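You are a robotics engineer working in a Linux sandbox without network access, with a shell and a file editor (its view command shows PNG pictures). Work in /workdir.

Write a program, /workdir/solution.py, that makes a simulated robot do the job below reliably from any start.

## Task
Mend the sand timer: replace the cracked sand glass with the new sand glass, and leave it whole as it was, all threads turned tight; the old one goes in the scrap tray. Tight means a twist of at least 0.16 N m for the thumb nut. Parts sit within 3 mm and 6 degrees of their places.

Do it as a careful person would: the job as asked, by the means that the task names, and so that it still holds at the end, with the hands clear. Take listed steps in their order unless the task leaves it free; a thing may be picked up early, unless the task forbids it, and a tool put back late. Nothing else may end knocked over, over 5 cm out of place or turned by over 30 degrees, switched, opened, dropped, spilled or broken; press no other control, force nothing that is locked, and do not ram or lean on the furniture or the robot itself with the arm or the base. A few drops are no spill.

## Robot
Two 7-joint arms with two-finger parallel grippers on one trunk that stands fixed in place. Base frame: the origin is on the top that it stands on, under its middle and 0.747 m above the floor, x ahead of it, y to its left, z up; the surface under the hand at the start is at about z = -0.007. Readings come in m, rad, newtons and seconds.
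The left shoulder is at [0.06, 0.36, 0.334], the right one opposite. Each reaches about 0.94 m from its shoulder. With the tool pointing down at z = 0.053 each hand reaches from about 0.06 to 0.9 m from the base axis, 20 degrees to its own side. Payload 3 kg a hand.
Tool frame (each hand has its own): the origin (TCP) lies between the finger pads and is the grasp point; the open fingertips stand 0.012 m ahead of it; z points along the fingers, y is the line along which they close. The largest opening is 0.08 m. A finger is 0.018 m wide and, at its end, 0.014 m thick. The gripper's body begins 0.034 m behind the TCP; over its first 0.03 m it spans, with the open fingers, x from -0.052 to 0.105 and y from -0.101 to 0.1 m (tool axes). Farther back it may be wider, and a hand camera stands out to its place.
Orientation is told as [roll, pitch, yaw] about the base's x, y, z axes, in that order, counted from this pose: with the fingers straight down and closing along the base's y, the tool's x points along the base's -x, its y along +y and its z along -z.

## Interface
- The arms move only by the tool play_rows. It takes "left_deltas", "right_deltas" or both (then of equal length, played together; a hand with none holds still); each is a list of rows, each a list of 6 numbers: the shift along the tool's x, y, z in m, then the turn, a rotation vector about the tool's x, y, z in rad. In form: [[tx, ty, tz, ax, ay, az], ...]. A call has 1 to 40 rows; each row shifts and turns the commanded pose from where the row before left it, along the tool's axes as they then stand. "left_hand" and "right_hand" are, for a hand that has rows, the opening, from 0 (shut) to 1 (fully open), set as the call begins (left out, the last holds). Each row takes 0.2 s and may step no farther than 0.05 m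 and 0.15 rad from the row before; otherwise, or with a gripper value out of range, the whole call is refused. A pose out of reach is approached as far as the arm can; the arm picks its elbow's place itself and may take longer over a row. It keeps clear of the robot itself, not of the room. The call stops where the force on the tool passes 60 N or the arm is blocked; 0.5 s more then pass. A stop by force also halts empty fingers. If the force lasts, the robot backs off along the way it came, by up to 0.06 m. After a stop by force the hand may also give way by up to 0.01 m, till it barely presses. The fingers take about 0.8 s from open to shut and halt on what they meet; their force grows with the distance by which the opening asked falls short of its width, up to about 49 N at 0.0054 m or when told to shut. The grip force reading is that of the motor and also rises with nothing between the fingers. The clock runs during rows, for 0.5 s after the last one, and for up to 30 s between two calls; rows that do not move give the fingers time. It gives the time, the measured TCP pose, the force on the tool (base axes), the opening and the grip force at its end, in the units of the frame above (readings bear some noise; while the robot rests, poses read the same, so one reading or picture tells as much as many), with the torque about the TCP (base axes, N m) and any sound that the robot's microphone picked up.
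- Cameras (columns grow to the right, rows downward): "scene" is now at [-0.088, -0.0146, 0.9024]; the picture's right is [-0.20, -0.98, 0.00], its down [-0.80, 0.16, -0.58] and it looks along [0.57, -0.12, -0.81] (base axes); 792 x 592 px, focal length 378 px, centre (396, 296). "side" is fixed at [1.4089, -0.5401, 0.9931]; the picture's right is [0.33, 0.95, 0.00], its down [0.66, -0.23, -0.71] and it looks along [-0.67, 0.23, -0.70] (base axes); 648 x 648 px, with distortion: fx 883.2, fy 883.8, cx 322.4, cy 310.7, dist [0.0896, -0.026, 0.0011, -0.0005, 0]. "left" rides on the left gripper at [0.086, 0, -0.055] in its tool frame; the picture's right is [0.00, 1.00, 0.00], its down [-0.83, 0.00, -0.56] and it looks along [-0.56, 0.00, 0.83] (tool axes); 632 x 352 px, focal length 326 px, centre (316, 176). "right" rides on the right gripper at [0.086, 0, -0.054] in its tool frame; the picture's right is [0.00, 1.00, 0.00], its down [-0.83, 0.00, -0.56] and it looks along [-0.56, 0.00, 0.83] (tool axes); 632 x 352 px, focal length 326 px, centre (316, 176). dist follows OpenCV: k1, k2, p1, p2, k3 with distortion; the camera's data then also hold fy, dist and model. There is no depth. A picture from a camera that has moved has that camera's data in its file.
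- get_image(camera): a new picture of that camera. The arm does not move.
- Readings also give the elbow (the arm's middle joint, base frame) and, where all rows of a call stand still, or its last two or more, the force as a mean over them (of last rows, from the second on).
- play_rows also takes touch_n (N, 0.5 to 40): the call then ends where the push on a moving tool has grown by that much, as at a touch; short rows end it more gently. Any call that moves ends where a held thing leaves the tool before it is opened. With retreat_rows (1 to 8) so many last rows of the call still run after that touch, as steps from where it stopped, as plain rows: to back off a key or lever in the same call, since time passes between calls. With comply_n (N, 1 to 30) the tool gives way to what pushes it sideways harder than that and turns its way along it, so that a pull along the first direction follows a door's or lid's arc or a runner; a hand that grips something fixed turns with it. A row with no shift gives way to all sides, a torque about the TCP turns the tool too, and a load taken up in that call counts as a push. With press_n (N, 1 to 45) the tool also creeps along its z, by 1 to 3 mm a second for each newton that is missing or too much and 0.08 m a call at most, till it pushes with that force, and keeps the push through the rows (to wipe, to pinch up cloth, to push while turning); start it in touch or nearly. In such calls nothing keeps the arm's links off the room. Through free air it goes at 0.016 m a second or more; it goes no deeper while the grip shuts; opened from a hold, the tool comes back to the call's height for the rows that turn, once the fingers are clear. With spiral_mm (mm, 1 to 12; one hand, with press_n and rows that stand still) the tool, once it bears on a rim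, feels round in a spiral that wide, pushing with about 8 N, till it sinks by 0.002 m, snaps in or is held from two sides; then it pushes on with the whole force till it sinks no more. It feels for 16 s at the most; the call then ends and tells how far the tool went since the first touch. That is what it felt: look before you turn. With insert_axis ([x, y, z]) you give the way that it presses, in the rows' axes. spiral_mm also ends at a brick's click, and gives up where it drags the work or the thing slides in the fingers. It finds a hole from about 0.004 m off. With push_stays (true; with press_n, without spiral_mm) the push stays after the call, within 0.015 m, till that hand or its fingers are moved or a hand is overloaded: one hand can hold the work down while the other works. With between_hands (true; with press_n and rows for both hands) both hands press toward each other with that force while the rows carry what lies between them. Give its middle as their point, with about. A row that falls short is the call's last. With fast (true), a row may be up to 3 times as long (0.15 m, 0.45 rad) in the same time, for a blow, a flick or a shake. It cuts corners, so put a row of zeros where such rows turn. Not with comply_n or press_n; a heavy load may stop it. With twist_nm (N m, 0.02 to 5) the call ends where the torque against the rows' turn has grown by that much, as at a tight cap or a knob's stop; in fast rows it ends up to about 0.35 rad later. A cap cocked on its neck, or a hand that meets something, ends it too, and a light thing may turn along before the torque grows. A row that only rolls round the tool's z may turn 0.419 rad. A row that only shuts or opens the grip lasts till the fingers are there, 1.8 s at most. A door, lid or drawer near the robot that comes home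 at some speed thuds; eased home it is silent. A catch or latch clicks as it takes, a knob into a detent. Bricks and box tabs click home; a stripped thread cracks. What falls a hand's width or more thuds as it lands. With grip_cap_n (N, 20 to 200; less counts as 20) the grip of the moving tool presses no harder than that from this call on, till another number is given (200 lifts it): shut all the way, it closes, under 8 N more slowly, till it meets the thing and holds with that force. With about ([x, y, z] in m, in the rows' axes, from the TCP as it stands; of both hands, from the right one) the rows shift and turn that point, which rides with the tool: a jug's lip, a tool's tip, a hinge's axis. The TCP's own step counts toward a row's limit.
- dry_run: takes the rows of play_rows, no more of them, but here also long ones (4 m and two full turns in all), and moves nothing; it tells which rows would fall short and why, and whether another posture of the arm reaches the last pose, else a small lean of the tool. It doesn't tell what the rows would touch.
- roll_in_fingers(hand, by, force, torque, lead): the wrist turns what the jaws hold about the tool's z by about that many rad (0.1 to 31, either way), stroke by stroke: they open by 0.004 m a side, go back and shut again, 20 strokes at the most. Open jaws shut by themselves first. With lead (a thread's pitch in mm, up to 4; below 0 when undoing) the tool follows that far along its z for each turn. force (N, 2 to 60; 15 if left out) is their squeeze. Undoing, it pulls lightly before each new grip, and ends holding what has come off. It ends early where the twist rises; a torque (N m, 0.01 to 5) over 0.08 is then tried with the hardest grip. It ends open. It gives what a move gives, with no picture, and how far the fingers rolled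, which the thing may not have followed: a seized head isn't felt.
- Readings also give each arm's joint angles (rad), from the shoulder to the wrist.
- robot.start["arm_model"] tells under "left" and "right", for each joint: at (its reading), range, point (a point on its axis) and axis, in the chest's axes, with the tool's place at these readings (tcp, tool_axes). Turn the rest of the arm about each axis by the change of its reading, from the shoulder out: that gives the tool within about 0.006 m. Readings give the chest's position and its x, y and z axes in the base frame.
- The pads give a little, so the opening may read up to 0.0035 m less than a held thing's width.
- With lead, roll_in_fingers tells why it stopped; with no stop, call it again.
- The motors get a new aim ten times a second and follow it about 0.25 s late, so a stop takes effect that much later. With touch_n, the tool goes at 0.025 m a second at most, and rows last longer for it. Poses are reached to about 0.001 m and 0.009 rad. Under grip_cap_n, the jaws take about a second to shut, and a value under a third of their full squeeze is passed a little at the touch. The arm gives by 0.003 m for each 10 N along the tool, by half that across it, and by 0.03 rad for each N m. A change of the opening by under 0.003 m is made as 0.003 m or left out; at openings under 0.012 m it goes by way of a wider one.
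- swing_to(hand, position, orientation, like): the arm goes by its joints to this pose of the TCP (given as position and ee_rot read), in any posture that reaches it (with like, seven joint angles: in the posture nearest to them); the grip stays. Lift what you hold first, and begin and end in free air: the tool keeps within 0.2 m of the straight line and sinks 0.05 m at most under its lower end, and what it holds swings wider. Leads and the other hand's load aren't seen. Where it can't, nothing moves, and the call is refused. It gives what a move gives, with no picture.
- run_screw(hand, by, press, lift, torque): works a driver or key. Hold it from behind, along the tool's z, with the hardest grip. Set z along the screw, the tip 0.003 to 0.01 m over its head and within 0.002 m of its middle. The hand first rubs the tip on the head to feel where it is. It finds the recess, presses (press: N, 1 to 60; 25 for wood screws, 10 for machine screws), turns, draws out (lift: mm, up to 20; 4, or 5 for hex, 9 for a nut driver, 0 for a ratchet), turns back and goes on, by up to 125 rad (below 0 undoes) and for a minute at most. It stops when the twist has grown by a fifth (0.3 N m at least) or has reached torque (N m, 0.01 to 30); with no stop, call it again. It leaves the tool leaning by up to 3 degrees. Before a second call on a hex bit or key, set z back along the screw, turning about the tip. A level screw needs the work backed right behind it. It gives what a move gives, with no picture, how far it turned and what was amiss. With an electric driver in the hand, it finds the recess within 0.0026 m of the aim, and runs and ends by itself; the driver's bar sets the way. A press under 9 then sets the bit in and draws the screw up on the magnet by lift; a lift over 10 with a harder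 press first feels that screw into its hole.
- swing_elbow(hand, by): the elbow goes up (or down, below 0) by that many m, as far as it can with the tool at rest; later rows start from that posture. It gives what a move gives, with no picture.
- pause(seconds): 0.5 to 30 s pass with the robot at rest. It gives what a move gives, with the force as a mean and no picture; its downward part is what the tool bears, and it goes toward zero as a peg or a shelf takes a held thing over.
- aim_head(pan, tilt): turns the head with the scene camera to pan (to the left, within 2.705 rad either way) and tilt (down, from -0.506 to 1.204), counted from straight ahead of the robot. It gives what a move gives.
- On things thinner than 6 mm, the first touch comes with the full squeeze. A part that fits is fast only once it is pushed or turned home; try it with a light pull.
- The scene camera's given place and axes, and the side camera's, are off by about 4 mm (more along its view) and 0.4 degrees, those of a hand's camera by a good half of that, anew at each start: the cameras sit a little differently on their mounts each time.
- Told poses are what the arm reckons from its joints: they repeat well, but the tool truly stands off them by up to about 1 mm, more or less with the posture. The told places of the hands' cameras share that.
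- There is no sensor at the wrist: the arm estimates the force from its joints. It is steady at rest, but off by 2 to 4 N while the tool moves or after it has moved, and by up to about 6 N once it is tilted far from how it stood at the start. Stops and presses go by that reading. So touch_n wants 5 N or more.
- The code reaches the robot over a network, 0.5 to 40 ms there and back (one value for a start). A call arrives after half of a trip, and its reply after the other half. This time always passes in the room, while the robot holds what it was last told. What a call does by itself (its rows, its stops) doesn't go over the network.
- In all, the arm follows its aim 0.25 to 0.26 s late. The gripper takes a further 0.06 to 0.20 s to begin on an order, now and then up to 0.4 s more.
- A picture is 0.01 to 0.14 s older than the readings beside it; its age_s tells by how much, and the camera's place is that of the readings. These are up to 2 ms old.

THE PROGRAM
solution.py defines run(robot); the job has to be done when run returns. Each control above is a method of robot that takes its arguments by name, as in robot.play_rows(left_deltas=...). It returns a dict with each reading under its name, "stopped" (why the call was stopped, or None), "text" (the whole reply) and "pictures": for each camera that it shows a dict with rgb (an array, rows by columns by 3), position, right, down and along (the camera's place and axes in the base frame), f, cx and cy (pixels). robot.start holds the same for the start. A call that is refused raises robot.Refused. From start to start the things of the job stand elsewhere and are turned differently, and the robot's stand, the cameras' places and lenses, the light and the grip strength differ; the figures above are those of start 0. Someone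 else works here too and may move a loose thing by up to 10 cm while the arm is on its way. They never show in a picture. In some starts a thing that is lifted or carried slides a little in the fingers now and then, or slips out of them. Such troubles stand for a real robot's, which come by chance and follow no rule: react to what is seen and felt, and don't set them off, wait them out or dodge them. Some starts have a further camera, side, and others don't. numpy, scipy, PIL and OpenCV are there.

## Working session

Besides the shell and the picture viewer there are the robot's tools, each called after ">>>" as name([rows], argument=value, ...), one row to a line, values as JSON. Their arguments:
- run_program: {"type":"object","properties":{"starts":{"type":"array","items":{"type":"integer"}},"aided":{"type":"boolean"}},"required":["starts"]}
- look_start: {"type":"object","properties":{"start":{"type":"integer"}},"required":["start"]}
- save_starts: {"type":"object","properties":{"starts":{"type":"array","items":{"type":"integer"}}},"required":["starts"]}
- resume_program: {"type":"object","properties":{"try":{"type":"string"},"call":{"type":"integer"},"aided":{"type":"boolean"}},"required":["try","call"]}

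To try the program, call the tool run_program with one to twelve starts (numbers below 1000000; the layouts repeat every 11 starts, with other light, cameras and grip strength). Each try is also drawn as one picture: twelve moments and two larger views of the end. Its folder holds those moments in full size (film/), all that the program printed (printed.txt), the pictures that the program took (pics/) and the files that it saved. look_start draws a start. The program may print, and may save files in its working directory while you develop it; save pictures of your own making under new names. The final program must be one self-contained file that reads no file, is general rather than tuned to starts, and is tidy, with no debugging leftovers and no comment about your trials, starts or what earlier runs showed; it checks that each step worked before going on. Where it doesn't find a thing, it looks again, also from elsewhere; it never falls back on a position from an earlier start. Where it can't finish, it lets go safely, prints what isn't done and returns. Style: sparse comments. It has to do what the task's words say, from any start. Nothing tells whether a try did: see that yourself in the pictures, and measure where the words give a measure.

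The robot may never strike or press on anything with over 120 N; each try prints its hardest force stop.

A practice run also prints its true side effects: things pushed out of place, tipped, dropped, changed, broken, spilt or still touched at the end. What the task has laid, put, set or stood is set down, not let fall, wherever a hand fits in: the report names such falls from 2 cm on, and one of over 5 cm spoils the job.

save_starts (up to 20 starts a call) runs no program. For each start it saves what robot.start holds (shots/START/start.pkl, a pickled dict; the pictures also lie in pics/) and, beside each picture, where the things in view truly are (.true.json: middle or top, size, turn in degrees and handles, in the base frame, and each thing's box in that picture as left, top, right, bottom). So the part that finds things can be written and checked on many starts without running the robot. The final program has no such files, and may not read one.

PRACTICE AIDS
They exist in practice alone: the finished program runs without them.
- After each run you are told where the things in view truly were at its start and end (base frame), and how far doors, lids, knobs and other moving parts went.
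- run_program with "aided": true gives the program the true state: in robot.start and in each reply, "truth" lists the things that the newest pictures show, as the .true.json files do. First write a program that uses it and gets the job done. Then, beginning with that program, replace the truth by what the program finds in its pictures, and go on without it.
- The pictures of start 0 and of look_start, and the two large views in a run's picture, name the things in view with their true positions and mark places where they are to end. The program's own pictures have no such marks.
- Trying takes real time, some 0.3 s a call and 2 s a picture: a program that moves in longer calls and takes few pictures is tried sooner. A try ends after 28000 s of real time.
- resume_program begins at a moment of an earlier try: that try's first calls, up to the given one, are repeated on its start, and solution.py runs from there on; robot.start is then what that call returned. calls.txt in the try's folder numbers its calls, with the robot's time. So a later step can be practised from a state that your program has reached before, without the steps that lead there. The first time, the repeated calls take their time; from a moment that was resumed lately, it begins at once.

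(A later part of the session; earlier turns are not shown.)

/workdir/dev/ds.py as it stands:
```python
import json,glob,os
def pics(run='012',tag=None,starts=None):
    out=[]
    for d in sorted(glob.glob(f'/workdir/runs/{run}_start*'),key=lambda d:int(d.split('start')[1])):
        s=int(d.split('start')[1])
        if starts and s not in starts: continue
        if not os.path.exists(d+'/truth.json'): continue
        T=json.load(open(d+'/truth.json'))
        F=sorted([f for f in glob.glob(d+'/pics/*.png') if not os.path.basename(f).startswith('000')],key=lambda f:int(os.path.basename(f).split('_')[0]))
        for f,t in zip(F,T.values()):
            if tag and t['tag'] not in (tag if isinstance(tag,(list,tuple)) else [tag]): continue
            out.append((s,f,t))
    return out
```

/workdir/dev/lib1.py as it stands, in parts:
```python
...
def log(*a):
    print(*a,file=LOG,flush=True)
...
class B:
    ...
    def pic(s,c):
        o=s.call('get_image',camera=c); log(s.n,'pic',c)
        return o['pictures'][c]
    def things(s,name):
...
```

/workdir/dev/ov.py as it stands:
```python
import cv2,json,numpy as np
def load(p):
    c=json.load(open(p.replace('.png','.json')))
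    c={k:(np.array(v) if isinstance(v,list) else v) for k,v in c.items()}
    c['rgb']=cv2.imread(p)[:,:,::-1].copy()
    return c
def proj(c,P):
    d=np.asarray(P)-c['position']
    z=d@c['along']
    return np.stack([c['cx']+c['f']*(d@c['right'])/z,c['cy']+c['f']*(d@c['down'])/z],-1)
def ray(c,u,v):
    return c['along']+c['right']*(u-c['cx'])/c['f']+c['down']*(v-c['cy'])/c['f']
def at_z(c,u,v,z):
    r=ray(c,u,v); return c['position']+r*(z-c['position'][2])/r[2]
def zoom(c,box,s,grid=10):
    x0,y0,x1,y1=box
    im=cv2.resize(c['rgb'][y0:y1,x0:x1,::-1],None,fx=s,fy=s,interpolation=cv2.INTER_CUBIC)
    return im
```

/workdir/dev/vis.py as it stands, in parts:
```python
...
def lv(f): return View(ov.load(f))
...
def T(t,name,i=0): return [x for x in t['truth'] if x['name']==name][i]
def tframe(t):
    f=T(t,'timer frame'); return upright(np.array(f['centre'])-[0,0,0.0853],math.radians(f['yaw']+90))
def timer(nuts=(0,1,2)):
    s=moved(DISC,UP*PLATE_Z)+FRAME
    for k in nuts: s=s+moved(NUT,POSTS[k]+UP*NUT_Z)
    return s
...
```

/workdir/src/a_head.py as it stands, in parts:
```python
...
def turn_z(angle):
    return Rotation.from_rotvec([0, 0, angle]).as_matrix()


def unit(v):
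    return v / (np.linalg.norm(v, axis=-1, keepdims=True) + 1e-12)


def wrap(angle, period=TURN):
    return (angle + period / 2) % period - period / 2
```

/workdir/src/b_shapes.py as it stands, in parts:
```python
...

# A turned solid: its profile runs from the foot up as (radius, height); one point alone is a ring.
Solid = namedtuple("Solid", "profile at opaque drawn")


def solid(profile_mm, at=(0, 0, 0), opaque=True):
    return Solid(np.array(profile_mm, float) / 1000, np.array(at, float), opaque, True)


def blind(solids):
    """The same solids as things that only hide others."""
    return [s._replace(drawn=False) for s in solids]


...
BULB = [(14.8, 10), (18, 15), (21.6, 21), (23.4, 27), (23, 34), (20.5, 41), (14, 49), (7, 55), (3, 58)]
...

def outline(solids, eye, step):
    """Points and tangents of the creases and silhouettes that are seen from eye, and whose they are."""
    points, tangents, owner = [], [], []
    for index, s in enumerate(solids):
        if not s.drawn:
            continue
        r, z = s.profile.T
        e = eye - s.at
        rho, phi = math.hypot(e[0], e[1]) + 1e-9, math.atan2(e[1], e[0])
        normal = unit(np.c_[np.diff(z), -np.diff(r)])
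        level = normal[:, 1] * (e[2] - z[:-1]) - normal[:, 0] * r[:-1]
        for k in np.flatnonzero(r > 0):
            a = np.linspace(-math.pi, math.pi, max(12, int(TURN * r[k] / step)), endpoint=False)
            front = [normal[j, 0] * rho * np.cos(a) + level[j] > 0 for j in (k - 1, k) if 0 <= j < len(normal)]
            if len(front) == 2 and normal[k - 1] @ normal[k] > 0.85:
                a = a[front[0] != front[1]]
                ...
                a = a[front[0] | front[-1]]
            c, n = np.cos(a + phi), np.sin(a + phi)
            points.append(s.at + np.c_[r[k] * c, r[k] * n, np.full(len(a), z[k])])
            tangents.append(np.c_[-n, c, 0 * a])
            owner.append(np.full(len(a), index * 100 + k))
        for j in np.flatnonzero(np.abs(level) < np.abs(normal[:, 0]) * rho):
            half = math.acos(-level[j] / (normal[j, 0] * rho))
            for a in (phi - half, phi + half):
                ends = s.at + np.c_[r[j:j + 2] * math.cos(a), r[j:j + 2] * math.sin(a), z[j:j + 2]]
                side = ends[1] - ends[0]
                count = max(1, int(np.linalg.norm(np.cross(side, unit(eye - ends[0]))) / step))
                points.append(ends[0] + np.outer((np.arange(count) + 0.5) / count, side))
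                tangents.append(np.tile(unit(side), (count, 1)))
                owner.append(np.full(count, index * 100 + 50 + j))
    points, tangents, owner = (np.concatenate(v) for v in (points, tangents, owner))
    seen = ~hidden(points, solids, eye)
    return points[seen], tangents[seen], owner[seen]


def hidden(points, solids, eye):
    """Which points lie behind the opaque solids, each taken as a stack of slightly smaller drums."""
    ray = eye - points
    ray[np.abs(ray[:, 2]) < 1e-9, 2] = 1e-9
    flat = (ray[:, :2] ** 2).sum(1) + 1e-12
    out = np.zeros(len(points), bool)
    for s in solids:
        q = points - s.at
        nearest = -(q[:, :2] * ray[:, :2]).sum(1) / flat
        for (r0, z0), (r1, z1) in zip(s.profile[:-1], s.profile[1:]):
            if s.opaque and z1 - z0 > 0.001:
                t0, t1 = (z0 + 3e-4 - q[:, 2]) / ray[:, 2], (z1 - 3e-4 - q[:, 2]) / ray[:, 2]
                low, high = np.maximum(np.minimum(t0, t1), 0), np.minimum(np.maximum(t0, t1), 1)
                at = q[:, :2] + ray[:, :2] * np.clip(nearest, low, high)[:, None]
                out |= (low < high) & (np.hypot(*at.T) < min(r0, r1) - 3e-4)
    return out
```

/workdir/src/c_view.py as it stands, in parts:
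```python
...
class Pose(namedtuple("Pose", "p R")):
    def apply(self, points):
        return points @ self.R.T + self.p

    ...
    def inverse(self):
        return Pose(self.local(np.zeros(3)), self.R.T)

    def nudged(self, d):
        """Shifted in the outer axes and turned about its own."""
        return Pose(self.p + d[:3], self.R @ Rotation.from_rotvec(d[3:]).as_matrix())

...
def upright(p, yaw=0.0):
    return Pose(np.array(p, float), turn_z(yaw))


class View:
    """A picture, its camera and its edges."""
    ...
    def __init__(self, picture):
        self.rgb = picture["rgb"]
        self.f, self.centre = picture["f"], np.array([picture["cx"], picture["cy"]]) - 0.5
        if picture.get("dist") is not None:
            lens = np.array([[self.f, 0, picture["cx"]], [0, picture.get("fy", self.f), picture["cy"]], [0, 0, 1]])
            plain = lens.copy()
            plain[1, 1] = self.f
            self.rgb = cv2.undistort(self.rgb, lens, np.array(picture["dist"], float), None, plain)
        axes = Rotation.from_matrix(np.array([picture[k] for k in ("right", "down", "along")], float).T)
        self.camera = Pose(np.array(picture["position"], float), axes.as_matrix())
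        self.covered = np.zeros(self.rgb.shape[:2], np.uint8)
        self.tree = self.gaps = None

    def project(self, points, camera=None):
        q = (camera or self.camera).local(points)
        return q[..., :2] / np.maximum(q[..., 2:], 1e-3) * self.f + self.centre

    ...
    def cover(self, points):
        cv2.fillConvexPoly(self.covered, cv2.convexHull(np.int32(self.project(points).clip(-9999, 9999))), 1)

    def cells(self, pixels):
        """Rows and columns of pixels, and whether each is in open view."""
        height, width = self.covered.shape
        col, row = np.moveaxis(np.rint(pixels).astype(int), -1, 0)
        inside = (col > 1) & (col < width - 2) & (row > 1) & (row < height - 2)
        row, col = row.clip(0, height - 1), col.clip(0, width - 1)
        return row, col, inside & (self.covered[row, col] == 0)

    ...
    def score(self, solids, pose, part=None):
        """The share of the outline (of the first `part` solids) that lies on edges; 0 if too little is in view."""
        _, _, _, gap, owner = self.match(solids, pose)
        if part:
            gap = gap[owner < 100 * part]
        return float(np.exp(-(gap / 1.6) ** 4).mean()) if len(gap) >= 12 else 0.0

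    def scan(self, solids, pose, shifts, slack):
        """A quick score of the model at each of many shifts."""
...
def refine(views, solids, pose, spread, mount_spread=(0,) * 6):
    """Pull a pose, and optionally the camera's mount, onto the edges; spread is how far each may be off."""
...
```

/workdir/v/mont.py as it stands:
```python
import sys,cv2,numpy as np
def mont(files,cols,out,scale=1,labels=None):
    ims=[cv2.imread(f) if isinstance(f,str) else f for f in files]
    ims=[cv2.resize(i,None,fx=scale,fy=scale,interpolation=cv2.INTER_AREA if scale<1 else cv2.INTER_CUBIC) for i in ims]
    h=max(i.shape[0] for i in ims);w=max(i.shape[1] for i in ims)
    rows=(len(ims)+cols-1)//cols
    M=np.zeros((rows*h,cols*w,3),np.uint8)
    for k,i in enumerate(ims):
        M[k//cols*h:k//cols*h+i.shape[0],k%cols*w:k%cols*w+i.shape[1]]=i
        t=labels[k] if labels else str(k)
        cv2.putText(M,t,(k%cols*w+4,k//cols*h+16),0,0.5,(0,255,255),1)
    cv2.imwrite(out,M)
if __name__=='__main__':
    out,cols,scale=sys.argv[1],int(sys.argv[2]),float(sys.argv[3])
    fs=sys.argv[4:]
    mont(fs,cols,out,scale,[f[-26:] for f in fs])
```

View /workdir/v/a.png

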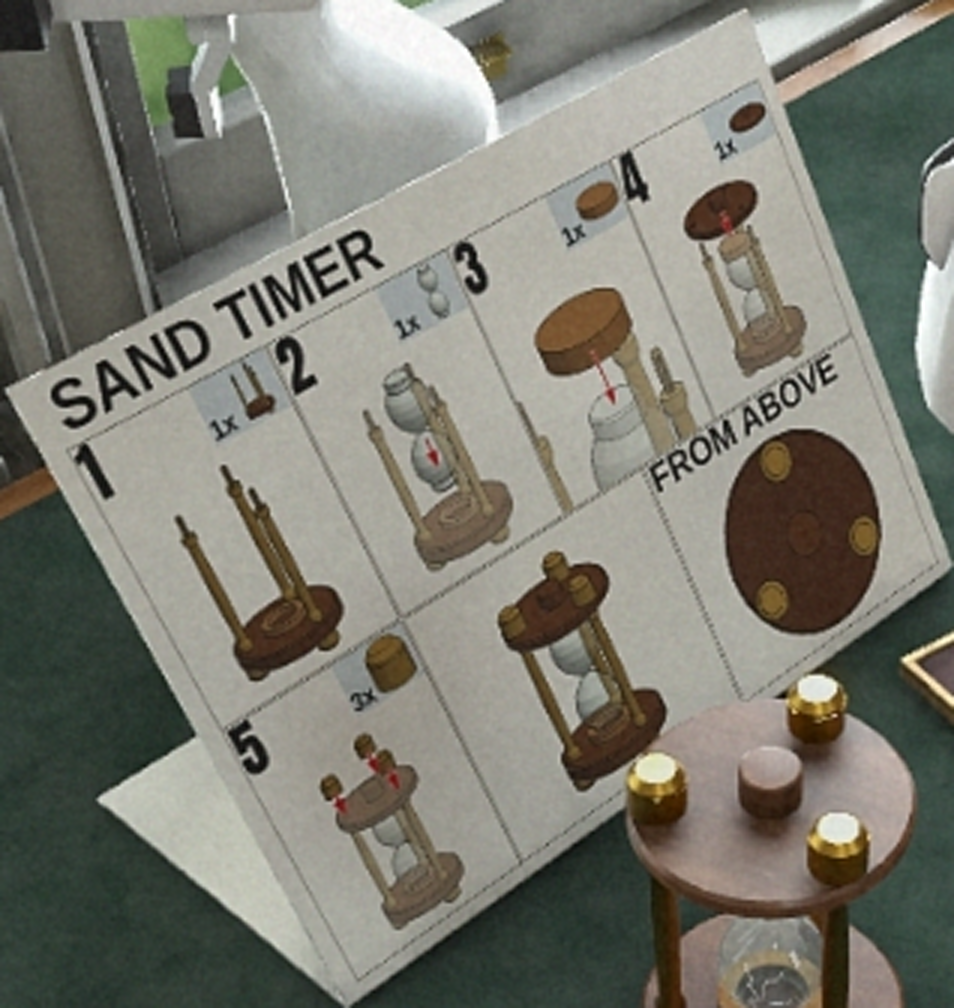

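```bash
cd /workdir && python - <<'E'
s=open('src/b_shapes.py').read()
a=s.index('BULB = '); b=s.index('def outline')
s=s[:a]+'''BULB = [(14.8, 10), (17.5, 14), (21.6, 19), (23, 24), (23.2, 29), (22.9, 34), (20.9, 40), (16.4, 47), (7.9, 54),
        (3.3, 58)]
GLASS = [solid([(14.8, 2)] + BULB + [(r, 116 - z) for r, z in BULB[-2::-1]] + [(14.8, 114), (13, 116), (0, 116)],
               opaque=False)]
SAND = [solid([(22.3, 31)], opaque=False)] + blind([solid([(13.5, 1), (13.5, 10), (17, 15), (20.5, 21), (22, 32)])])
TRAY = [solid([(math.copysign(43, math.cos(a)) + 12 * math.cos(a), math.copysign(73, math.sin(a)) + 12 * math.sin(a), 30)
               for a in np.radians([q + d for q in range(0, 360, 90) for d in (1, 45, 89)] + [1])], opaque=False)]


'''+s[b:]
s=s.replace('''# A turned solid: its profile runs from the foot up as (radius, height); one point alone is a ring.
''','''# A turned solid: its profile runs from the foot up as (radius, height); one point alone is a ring.
# A profile of (x, y, z) points is a wire.
''')
s=s.replace('''    for index, s in enumerate(solids):
        if not s.drawn:
            continue
        r, z = s.profile.T
''','''
    def add_line(start, end, name):
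        count = max(1, int(np.linalg.norm(np.cross(end - start, unit(eye - start))) / step))
        points.append(start + np.outer((np.arange(count) + 0.5) / count, end - start))
        tangents.append(np.tile(unit(end - start), (count, 1)))
        owner.append(np.full(count, name))

    for index, s in enumerate(solids):
        if not s.drawn:
            continue
        if s.profile.shape[1] == 3:
            for start, end in zip(s.profile[:-1], s.profile[1:]):
                add_line(s.at + start, s.at + end, index * 100)
            continue
        r, z = s.profile.T
''')
a=s.index('                ends = s.at + np.c_[r[j:j + 2]'); b=s.index('    points, tangents, owner = (np.concatenate')
s=s[:a]+'''                add_line(*(s.at + np.c_[r[j:j + 2] * math.cos(a), r[j:j + 2] * math.sin(a), z[j:j + 2]]), index * 100 + 50 + j)
'''+s[b:]
s=s.replace('''    for s in solids:
        q = points - s.at
''','''    for s in solids:
        if not s.opaque:
            continue
        q = points - s.at
''').replace("if s.opaque and z1 - z0 > 0.001:","if z1 - z0 > 0.001:")
open('src/b_shapes.py','w').write(s)
s=open('src/c_view.py').read()
s=s.rstrip()+'''


def search(view, solids, centre, radius, turns=(np.eye(3),), rises=(0.0,), keep=4):
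    """The likeliest poses of a model within radius of centre, best first, as (score, pose)."""
    distance = np.linalg.norm(view.camera.p - centre)
    step = min(2.5 * distance / view.f, max(radius / 3, 5e-4))
    across = max(1, math.ceil(2 * radius / (0.18 * distance)))
    half = math.ceil(radius / across / step)
    line = np.arange(-half, half + 1) * step
    shifts = np.stack(np.meshgrid(line, line, rises, indexing="ij"), -1)
    tiles = ((np.arange(across) + 0.5) / across * 2 - 1) * radius
    found = []
    for x in tiles:
        for y in tiles:
            middle = centre + [x, y, 0]
            corners = middle + shifts[::half, ::half, 0].reshape(-1, 3) + UP * solids[0].at[2]
            if across > 1 and (math.hypot(x, y) > radius * (1 + 1 / across) or not view.cells(view.project(corners))[2].any()):
                continue
            for R in turns:
                scores = view.scan(solids, Pose(middle, R), shifts.reshape(-1, 3), 2.5)
                best = scores.argmax()
                found.append((scores[best] - 0.5 * np.median(scores), Pose(middle + shifts.reshape(-1, 3)[best], R)))
    found.sort(key=lambda item: -item[0])
    spread = [2 * step, 2 * step, 0.003, 0, 0, 0.15 if len(turns) > 1 else 0.03]
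    poses = [refine([view], solids, pose, spread)[0] for _, pose in found[:keep]]
    return sorted(((view.score(solids, pose), pose) for pose in poses), key=lambda item: -item[0])


def yaws(period, step=0.26):
    return [turn_z(a) for a in np.linspace(0, period, math.ceil(period / step), endpoint=False)]
'''
open('src/c_view.py','w').write(s)
E
cat > /tmp/a.py <<'E'
exec(open('/workdir/dev/vis.py').read())
import time
L=[(s,f,t['truth']) for s,f,t in pics('012','scene')]+[(s,f'shots/{s}/pics/000_scene.png',json.load(open(f'shots/{s}/pics/000_scene.true.json'))['things']) for s in range(11,20)]
part=int(sys.argv[1])
for s,f,t in L[part::2]:
    v=lv(f); t=dict(truth=t); out=[]
    for name,S,turns,z in (('timer frame',timer(),yaws(TURN/3,0.5),-.005),('scrap tray',TRAY,yaws(math.pi),-.005),('new sand glass',GLASS+SAND,(np.eye(3),),0.003)):
        t0=time.time()
        r=search(v,S,np.array([0.5,0,z]),0.6,turns,keep=8)
        x=T(t,name); c=np.array(x.get('centre',x.get('top')))
        d=[np.linalg.norm((p.p-c)[:2]) for sc,p in r]
        good=max([sc for (sc,p),e in zip(r,d) if e<0.025],default=0); bad=max([sc for (sc,p),e in zip(r,d) if e>0.025],default=0)
        out.append('%s %.2f/%.2f e%.0f %.1fs'%(name[:5],good,bad,d[0]*1000,time.time()-t0))
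    print(s,*out,sep=' | ',flush=True)
E
export OMP_NUM_THREADS=1; python /tmp/a.py 0 > /tmp/o0 & python /tmp/a.py 1 > /tmp/o1; wait; cat /tmp/o0 /tmp/o1
```

```text
0 | timer 0.58/0.18 e9 3.3s | scrap 0.77/0.53 e8 1.5s | new s 0.50/0.33 e11 0.6s
2 | timer 0.65/0.00 e9 3.4s | scrap 0.89/0.58 e8 1.4s | new s 0.50/0.33 e9 0.6s
5 | timer 0.64/0.22 e3 3.3s | scrap 0.77/0.51 e5 1.5s | new s 0.50/0.33 e4 0.6s
7 | timer 0.58/0.18 e7 3.0s | scrap 0.63/0.58 e8 1.1s | new s 0.61/0.35 e6 0.5s
9 | timer 0.61/0.20 e5 3.6s | scrap 0.88/0.64 e8 1.4s | new s 0.52/0.35 e5 0.6s
14 | timer 0.60/0.19 e4 3.5s | scrap 0.75/0.57 e3 1.5s | new s 0.47/0.31 e6 0.6s
11 | timer 0.60/0.00 e5 3.5s | scrap 0.87/0.58 e11 1.6s | new s 0.53/0.36 e5 0.6s
13 | timer 0.68/0.00 e3 3.3s | scrap 0.88/0.50 e2 1.3s | new s 0.52/0.33 e3 0.6s
15 | timer 0.68/0.18 e10 3.5s | scrap 0.63/0.58 e18 1.6s | new s 0.53/0.27 e10 0.6s
17 | timer 0.67/0.00 e12 3.5s | scrap 0.77/0.72 e15 1.4s | new s 0.46/0.31 e10 0.6s
19 | timer 0.65/0.19 e13 3.4s | scrap 0.76/0.53 e20 1.4s | new s 0.47/0.29 e11 0.6s
1 | timer 0.65/0.22 e2 3.0s | scrap 0.85/0.52 e3 1.1s | new s 0.51/0.33 e5 0.5s
4 | timer 0.65/0.20 e11 3.1s | scrap 0.52/0.54 e289 1.0s | new s 0.59/0.35 e16 0.5s
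6 | timer 0.68/0.00 e5 3.1s | scrap 0.78/0.49 e2 1.3s | new s 0.44/0.33 e3 0.6s
8 | timer 0.67/0.23 e8 3.2s | scrap 0.84/0.56 e16 1.4s | new s 0.50/0.30 e7 0.6s
10 | timer 0.61/0.22 e6 3.5s | scrap 0.68/0.61 e10 1.6s | new s 0.45/0.31 e4 0.6s
18 | timer 0.61/0.18 e3 3.6s | scrap 0.80/0.52 e7 1.6s | new s 0.55/0.32 e2 0.6s
12 | timer 0.68/0.20 e6 3.2s | scrap 0.68/0.53 e9 1.4s | new s 0.52/0.34 e4 0.5s
14 | timer 0.61/0.15 e4 3.6s | scrap 0.84/0.64 e4 1.5s | new s 0.50/0.33 e7 0.6s
16 | timer 0.64/0.23 e6 3.3s | scrap 0.87/0.51 e12 1.4s | new s 0.55/0.35 e7 0.6s
18 | timer 0.59/0.20 e3 3.6s | scrap 0.85/0.55 e7 1.6s | new s 0.55/0.35 e2 0.6s
```

```bash
cd /workdir && cat > src/d_bench.py <<'E'


# ---------------------------------------------------------------- the bench

def ring(radius, z=0.0, count=24):
    a = np.linspace(0, TURN, count, endpoint=False)
    return np.c_[radius * np.cos(a), radius * np.sin(a), np.full(count, z)]


def disc(radius):
    return cv2.getStructuringElement(cv2.MORPH_ELLIPSE, (2 * radius + 1, 2 * radius + 1))


def bare_top(view, near):
    """Masks of the bare table top round a place on it, of the whole table, and of what is much paler than it."""
    tone = np.log(cv2.GaussianBlur(view.rgb.astype(np.float32), (0, 0), 1.0) + 15)
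    row, col, seen = view.cells(view.project(near + np.concatenate([ring(r, count=60) for r in (0.09, 0.13, 0.17)])))
    row, col = row[seen], col[seen]
    samples = tone[row, col]
    likes = (np.linalg.norm(samples[:, None] - samples, axis=2) < 0.2).sum(1)
    tone -= np.median(samples[np.linalg.norm(samples - samples[likes.argmax()], axis=1) < 0.3], axis=0)
    light = tone.mean(2)
    bare = (np.linalg.norm(tone - light[..., None], axis=2) < 0.11) & (light > -0.5) & (light < 0.3)
    labels = ndimage.label(cv2.morphologyEx(np.uint8(bare), cv2.MORPH_OPEN, disc(2)))[0]
    votes = np.bincount(labels[row, col], minlength=2)[1:]
    bare = np.uint8(np.isin(labels, 1 + np.flatnonzero(votes >= min(5, votes.max()))))
    table = np.zeros_like(bare)
    cv2.fillConvexPoly(table, cv2.convexHull(cv2.findNonZero(bare)), 1)
    return bare, table, np.uint8(light > 0.45)
E
cat > /tmp/a.py <<'E'
exec(open('/workdir/dev/vis.py').read())
L=[(s,f,t['truth']) for s,f,t in pics('012','scene')]+[(s,f'shots/{s}/pics/000_scene.png',json.load(open(f'shots/{s}/pics/000_scene.true.json'))['things']) for s in (3,11,12,13,15,16,17,19)]
ims=[]
for s,f,t in L:
    v=lv(f); t=dict(truth=t)
    bare,table,pale=bare_top(v,tframe(t).p)
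    im=v.rgb[:,:,::-1].copy()
    im[bare>0]=(0,160,0); im[table==0]//=3
    im[(table>0)&(pale>0)]=(0,0,255)
    ims.append(im[130:560,100:720])
mont(ims,5,'v/a.png',0.55,[str(s) for s,f,t in L])
E
python /tmp/a.py
```

```text
(no output)
```

View /workdir/v/a.png

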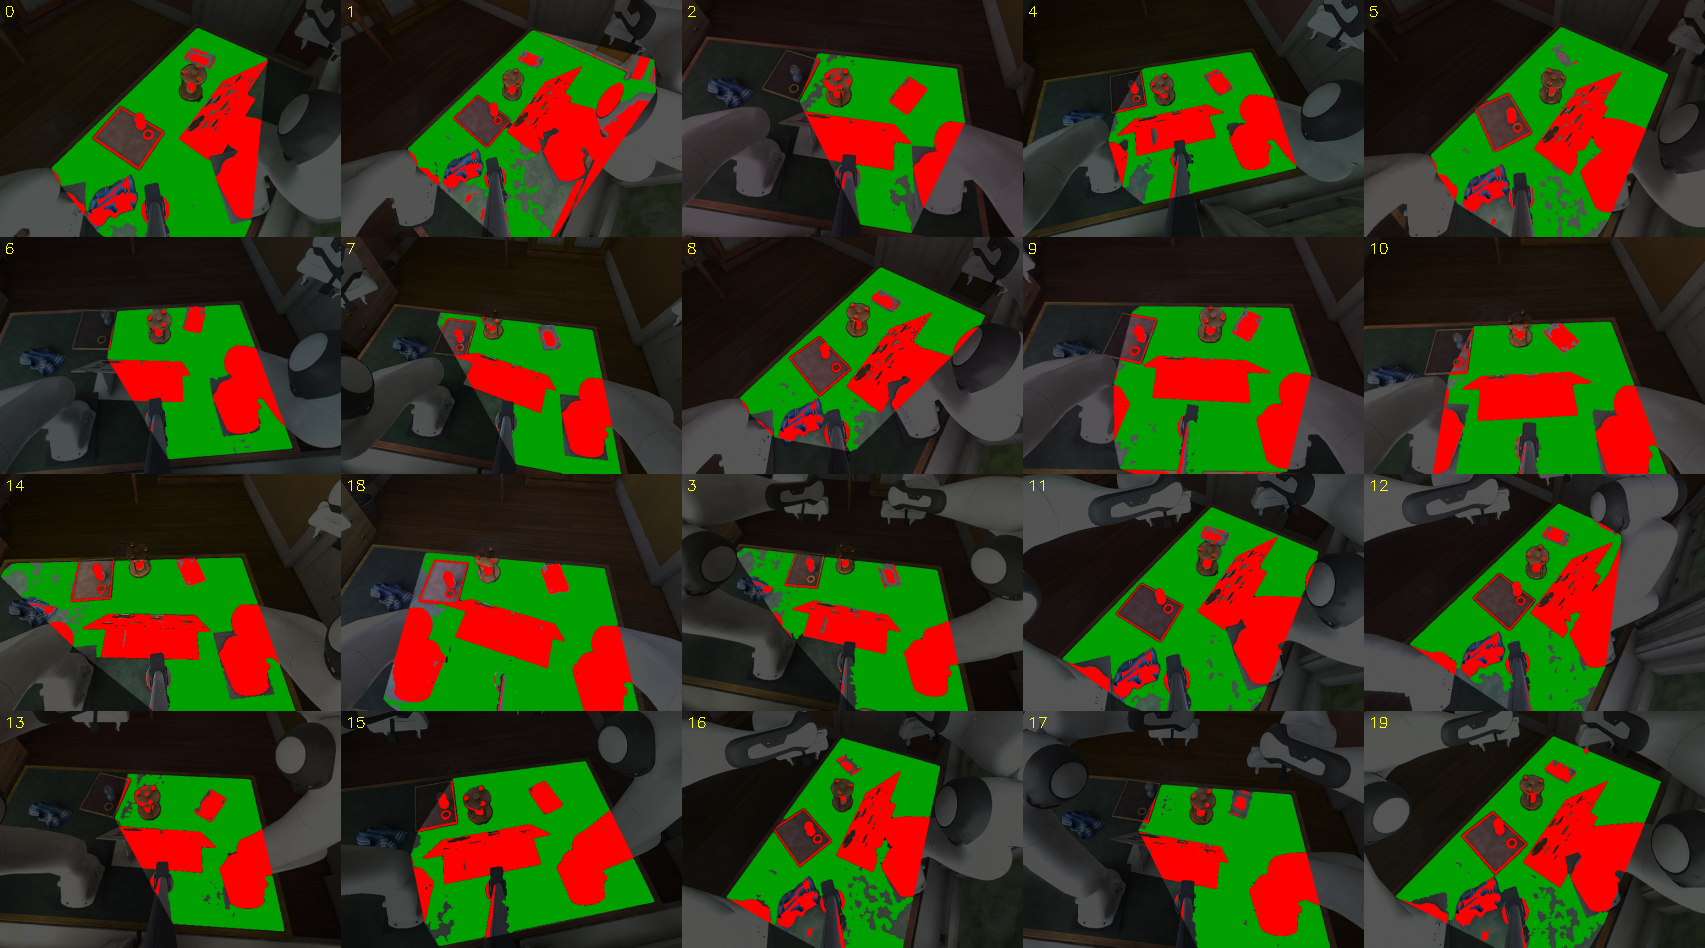

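```bash
cd /workdir && cat > src/d_bench.py <<'E'


# ---------------------------------------------------------------- the bench

def ring(radius, z=0.0, count=24):
    a = np.linspace(0, TURN, count, endpoint=False)
    return np.c_[radius * np.cos(a), radius * np.sin(a), np.full(count, z)]


def disc(radius):
    return cv2.getStructuringElement(cv2.MORPH_ELLIPSE, (2 * radius + 1, 2 * radius + 1))


class Thing:
    """Something on the bench; its pose is that of its foot. Parts have a grip height, a width and a seat."""

    def __init__(self, name, solids, radius, height, sure, period=None, grip=0.0, width=0.0, play=0.0):
        self.name, self.solids, self.radius, self.height = name, solids, radius, height
        self.sure, self.period = sure, period
        self.grip, self.width, self.opening = grip, width, width + 2 * play
        self.pose = self.seat = None

    @property
    def turns(self):
        return yaws(self.period) if self.period else [np.eye(3)]

    def hull(self, pad=0.0):
        return np.r_[ring(self.radius + pad, -pad), ring(self.radius + pad, self.height + pad)]


class Bench:
    """Bare places and tall things on the table, from one picture of the head camera."""
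    CELL, CORNER, SIZE, TALLEST = 0.01, np.array([-0.2, -1.0]), (130, 200), 0.28

    def __init__(self, view, near):
        self.view, self.z = view, near[2]
        tone = np.log(cv2.GaussianBlur(view.rgb.astype(np.float32), (0, 0), 1.0) + 15)
        row, col, _ = view.cells(view.project(near + np.concatenate([ring(r, count=60) for r in (0.09, 0.13, 0.17)])))
        apart = np.linalg.norm(tone[row, col][:, None] - tone[row, col], axis=2)
        tone -= np.median(tone[row, col][apart[(apart < 0.2).sum(1).argmax()] < 0.3], axis=0)
        light = tone.mean(2)
        like = (np.linalg.norm(tone - light[..., None], axis=2) < 0.11) & (light > -0.5) & (light < 0.3)
        labels = ndimage.label(cv2.morphologyEx(np.uint8(like), cv2.MORPH_OPEN, disc(2)))[0]
        votes = np.bincount(labels[row, col], minlength=2)[1:]
        self.top = np.isin(labels, 1 + np.flatnonzero(votes >= min(5, votes.max())))
        self.pale = light > 0.45
        self.cells = np.stack(np.meshgrid(*map(np.arange, self.SIZE), [0], indexing="ij"), -1)[:, :, 0] * self.CELL
        self.cells += np.r_[self.CORNER, self.z]
        self.room = ndimage.distance_transform_edt(self.shows(self.top, self.cells)) * self.CELL
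        self.heights = np.zeros(self.SIZE)

    def shows(self, mask, points):
        row, col, seen = self.view.cells(self.view.project(points))
        return (mask[row, col] > 0) & seen

    def raise_unknown(self, known):
        """Whatever pale thing stands on the table and isn't known may be as tall as its picture allows."""
        table, pale = np.zeros(self.top.shape, np.uint8), np.uint8(self.pale)
        cv2.fillConvexPoly(table, cv2.convexHull(cv2.findNonZero(np.uint8(self.top))), 1)
        for thing in known:
            pixels = self.view.project(thing.pose.apply(thing.hull(0.008)))
            cv2.fillConvexPoly(pale, cv2.convexHull(np.int32(pixels)), 0)
        pale = cv2.morphologyEx(pale, cv2.MORPH_OPEN, disc(3))
        labels = ndimage.label(pale)[0]
        inside = np.bincount(labels[table > 0], minlength=2)[1:]
        tall = np.isin(labels, 1 + np.flatnonzero(inside > 200)) & (cv2.dilate(table, disc(30)) > 0)
        tall = cv2.morphologyEx(np.uint8(tall), cv2.MORPH_CLOSE, disc(7))
        for height in np.arange(0.01, self.TALLEST + 0.001, 0.01):
            self.heights[self.shows(tall, self.cells + UP * height)] = height
        self.heights = ndimage.maximum_filter(self.heights, footprint=disc(2))

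    def clearance(self, points, things):
        """How far the lowest of the points passes over whatever stands on the table."""
        i, j = np.rint((points[:, :2] - self.CORNER) / self.CELL).astype(int).clip(0, np.array(self.SIZE) - 1).T
        tops = np.where(self.heights[i, j] > 0, self.heights[i, j] + self.z, -1.0)
        for thing in things:
            rim = thing.pose.apply(thing.hull())
            middle = rim.mean(0)[:2]
            near = np.hypot(*(points[:, :2] - middle).T) < np.hypot(*(rim[:, :2] - middle).T).max() + 0.015
            tops[near] = np.maximum(tops[near], rim[:, 2].max())
        return float((points[:, 2] - tops).min())

    def spots(self, radius, things, near):
        """Bare places with that much room all round, nearest first."""
        free = self.room >= radius
        for thing in things:
            free &= np.linalg.norm((self.cells - thing.pose.p)[..., :2], axis=2) > radius + thing.radius
        places = self.cells[free]
        return places[np.argsort(np.linalg.norm(places - near, axis=1))]
E
cat > src/e_arm.py <<'E'


# ---------------------------------------------------------------- moving

class Trouble(Exception):
    pass


class Dropped(Exception):
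    pass


def patch(xs, ys, z):
    return np.array([(x, y, z) for x in xs for y in ys])


class Arm:
    """One arm. Its hand's axes are z up and x the way its camera looks; twist is the wrist's turn from mid-range."""
    FLIP = np.array([-1.0, 1.0, -1.0])
    STILL = [0.0] * 6
    TWIST, TIP, SPAN = 0.75 * math.pi, 0.012, 0.08
    PALM = patch(np.linspace(-0.105, 0.052, 8), np.linspace(-0.1, 0.1, 9), 0.034)
    FOREARM = np.concatenate([patch([-d], np.linspace(-0.1, 0.1, 7), 0.14 + 0.7 * max(0, d - 0.13))
                              for d in np.arange(0.06, 0.34, 0.03)])

    def __init__(self, robot, readings, side):
        self.robot, self.readings, self.side = robot, readings, side
        self.sign = 1 if side == "left" else -1
        self.shoulder = np.array([0.06, 0.36 * self.sign])
        self.mount = upright([0, 0, 0])
        self.calibrated = False
        self.load = self.held = None

    def read(self, name):
        return self.readings[f"{self.side}_{name}"]

    @property
    def pose(self):
        return Pose(np.array(self.read("position"), float), Rotation.from_euler("xyz", self.read("ee_rot")).as_matrix())

    def reach(self, p):
        return float(np.linalg.norm(p[:2] - self.shoulder))

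    def bearing(self, p):
        return math.atan2(p[1] - self.shoulder[1], p[0] - self.shoulder[0])

    def twist(self, pose):
        return wrap(pose.yaw - self.bearing(pose.p) + self.sign * math.pi / 4)

    def twisted(self, p, twist):
        return upright(p, self.bearing(p) + twist - self.sign * math.pi / 4)

    def underside(self, pose):
        """Points on the low side of the fingers, palm, forearm and load."""
        points = [pose.apply(patch([-0.01, 0.01], np.linspace(-0.045, 0.045, 5), -self.TIP)), pose.apply(self.PALM),
                  upright(pose.p, self.bearing(pose.p)).apply(self.FOREARM)]
        if self.load:
            points.append((pose @ self.held).apply(self.load.hull()))
        return np.concatenate(points)

    def play(self, rows, **options):
        """Play rows given in the hand's axes; returns why they stopped, if they did."""
        for first in range(0, len(rows), 40):
            part = [(np.array(row, float) * np.r_[self.FLIP, self.FLIP]).tolist() for row in rows[first:first + 40]]
            reply = self.robot.play_rows(**{f"{self.side}_deltas": part}, **options)
            self.readings.update(reply)
            if self.load and self.read("opening") < self.load.width - 0.007:
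                raise Dropped
            if reply["stopped"]:
                return reply["stopped"]
        return None

    def path(self, start, goal, count):
        leans = [Rotation.from_matrix(turn_z(-pose.yaw) @ pose.R).as_rotvec() for pose in (start, goal)]
        ends = [np.r_[pose.p, self.twist(pose), lean] for pose, lean in zip((start, goal), leans)]
        return [self.twisted(x[:3], x[3]).nudged(np.r_[0, 0, 0, x[4:]]) for x in np.linspace(*ends, count + 1)]

    def glide(self, goal, step=0.04, rest=0, **options):
        start = self.pose
        count = max(1, math.ceil(np.linalg.norm(goal.p - start.p) / step))
        while True:
            poses = self.path(start, goal, count)
            steps = [a.inverse() @ b for a, b in zip(poses, poses[1:])]
            rows = [np.r_[s.p, Rotation.from_matrix(s.R).as_rotvec()] for s in steps]
            sharpest = max(np.linalg.norm(row[3:]) for row in rows)
            if sharpest < 0.145:
                return self.play(rows + [self.STILL] * rest, **options)
            count = math.ceil(count * sharpest / 0.14)

    def move(self, goal, step=0.04, within=0.004):
        """Go through free air to a pose, and correct until it is reached."""
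        for _ in range(4):
            off = goal.inverse() @ self.pose
            if np.linalg.norm(off.p) < within and Rotation.from_matrix(off.R).magnitude() < 0.002 + 5 * within:
                return
            stopped = self.glide(goal, step, rest=1)
            if stopped:
                raise Trouble(f"the {self.side} arm was stopped: {stopped}")
        if np.linalg.norm(goal.p - self.pose.p) > 0.01:
            raise Trouble(f"the {self.side} arm doesn't reach {goal.p.round(2)}")

    def rise_to(self, z, step=0.03):
        self.move(Pose(np.r_[self.pose.p[:2], z], self.pose.R), step)

    def shift(self, by, count=1, **options):
        """A step in the base's axes from where the arm was last sent."""
        return self.play([np.r_[by @ self.pose.R / count, 0, 0, 0]] * count, **options)

    def roll(self, angle, rise=0.0, rate=0.41, **options):
        count = math.ceil(abs(angle) / rate)
        return self.play([[0, 0, rise / count, 0, 0, angle / count]] * count + [self.STILL], **options)

    def lower(self, goal):
        """Feel straight down to a pose; returns how far short of it the hand was stopped."""
        for _ in range(5):
            before = self.pose.p[2]
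            depth = before - goal.p[2]
            if depth < 0.0005 or not self.shift(-UP * depth, math.ceil(depth / 0.002), touch_n=5):
                break
            if before - self.pose.p[2] < 0.0006:
                break
        return self.pose.p[2] - goal.p[2]

    def jaws(self, opening):
        self.play([self.STILL], **{f"{self.side}_hand": float(np.clip(opening / self.SPAN, 0, 1))})
        return self.read("opening")

    def look(self):
        view = View(self.robot.get_image(camera=self.side)["pictures"][self.side])
        view.camera = view.camera @ self.mount
        view.hand, half = self.pose, self.read("opening") / 2
        finger = np.r_[patch([-0.011, 0.011], [half - 0.002, half + 0.017], -0.014),
                       patch([-0.011, 0.011], [half - 0.002, half + 0.019], 0.002),
                       patch([-0.014, 0.014], [half, half + 0.042], 0.034)]
        for side in (1, -1):
            view.cover(view.hand.apply(finger * [1, side, 1]))
        return view
E
python - <<'E'
s=open('/workdir/src/c_view.py').read()
s=s.replace('''    distance = np.linalg.norm(view.camera.p - centre)
''','''    top = UP * max(s.at[2] + s.profile[:, -1].max() for s in solids)
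    distance = np.linalg.norm(view.camera.p - centre - top)
''').replace("reshape(-1, 3) + UP * solids[0].at[2]","reshape(-1, 3) + top / 2")
s=s.replace("        self.tree = self.gaps = None","        self.tree = self.gaps = self.hand = None")
open('/workdir/src/c_view.py','w').write(s)
E
cat > /tmp/a.py <<'E'
exec(open('/workdir/dev/vis.py').read())
class R:
    def get_image(s,camera): return {'pictures':{camera:s.pic}}
ims=[]
for s,f,t in pics('012',['nut_held','tray','glass_held'],[2,4]):
    side='left' if 'left' in f else 'right'
    r=R(); r.pic=ov.load(f)
    a=Arm(r,{side+'_position':t['p'],side+'_ee_rot':t['rpy'],side+'_opening':t['open']},side)
    M=pickle.load(open('dev/mounts.pkl','rb'))[s]
    if M[4]==side: a.mount=Pose(M[2],M[3])
    v=a.look(); im=v.rgb[:,:,::-1].copy(); im[v.covered>0,2]=255; ims.append(im[200:])
mont(ims,3,'v/a.png',0.8)
E
python /tmp/a.py
```

```text
(no output)
```

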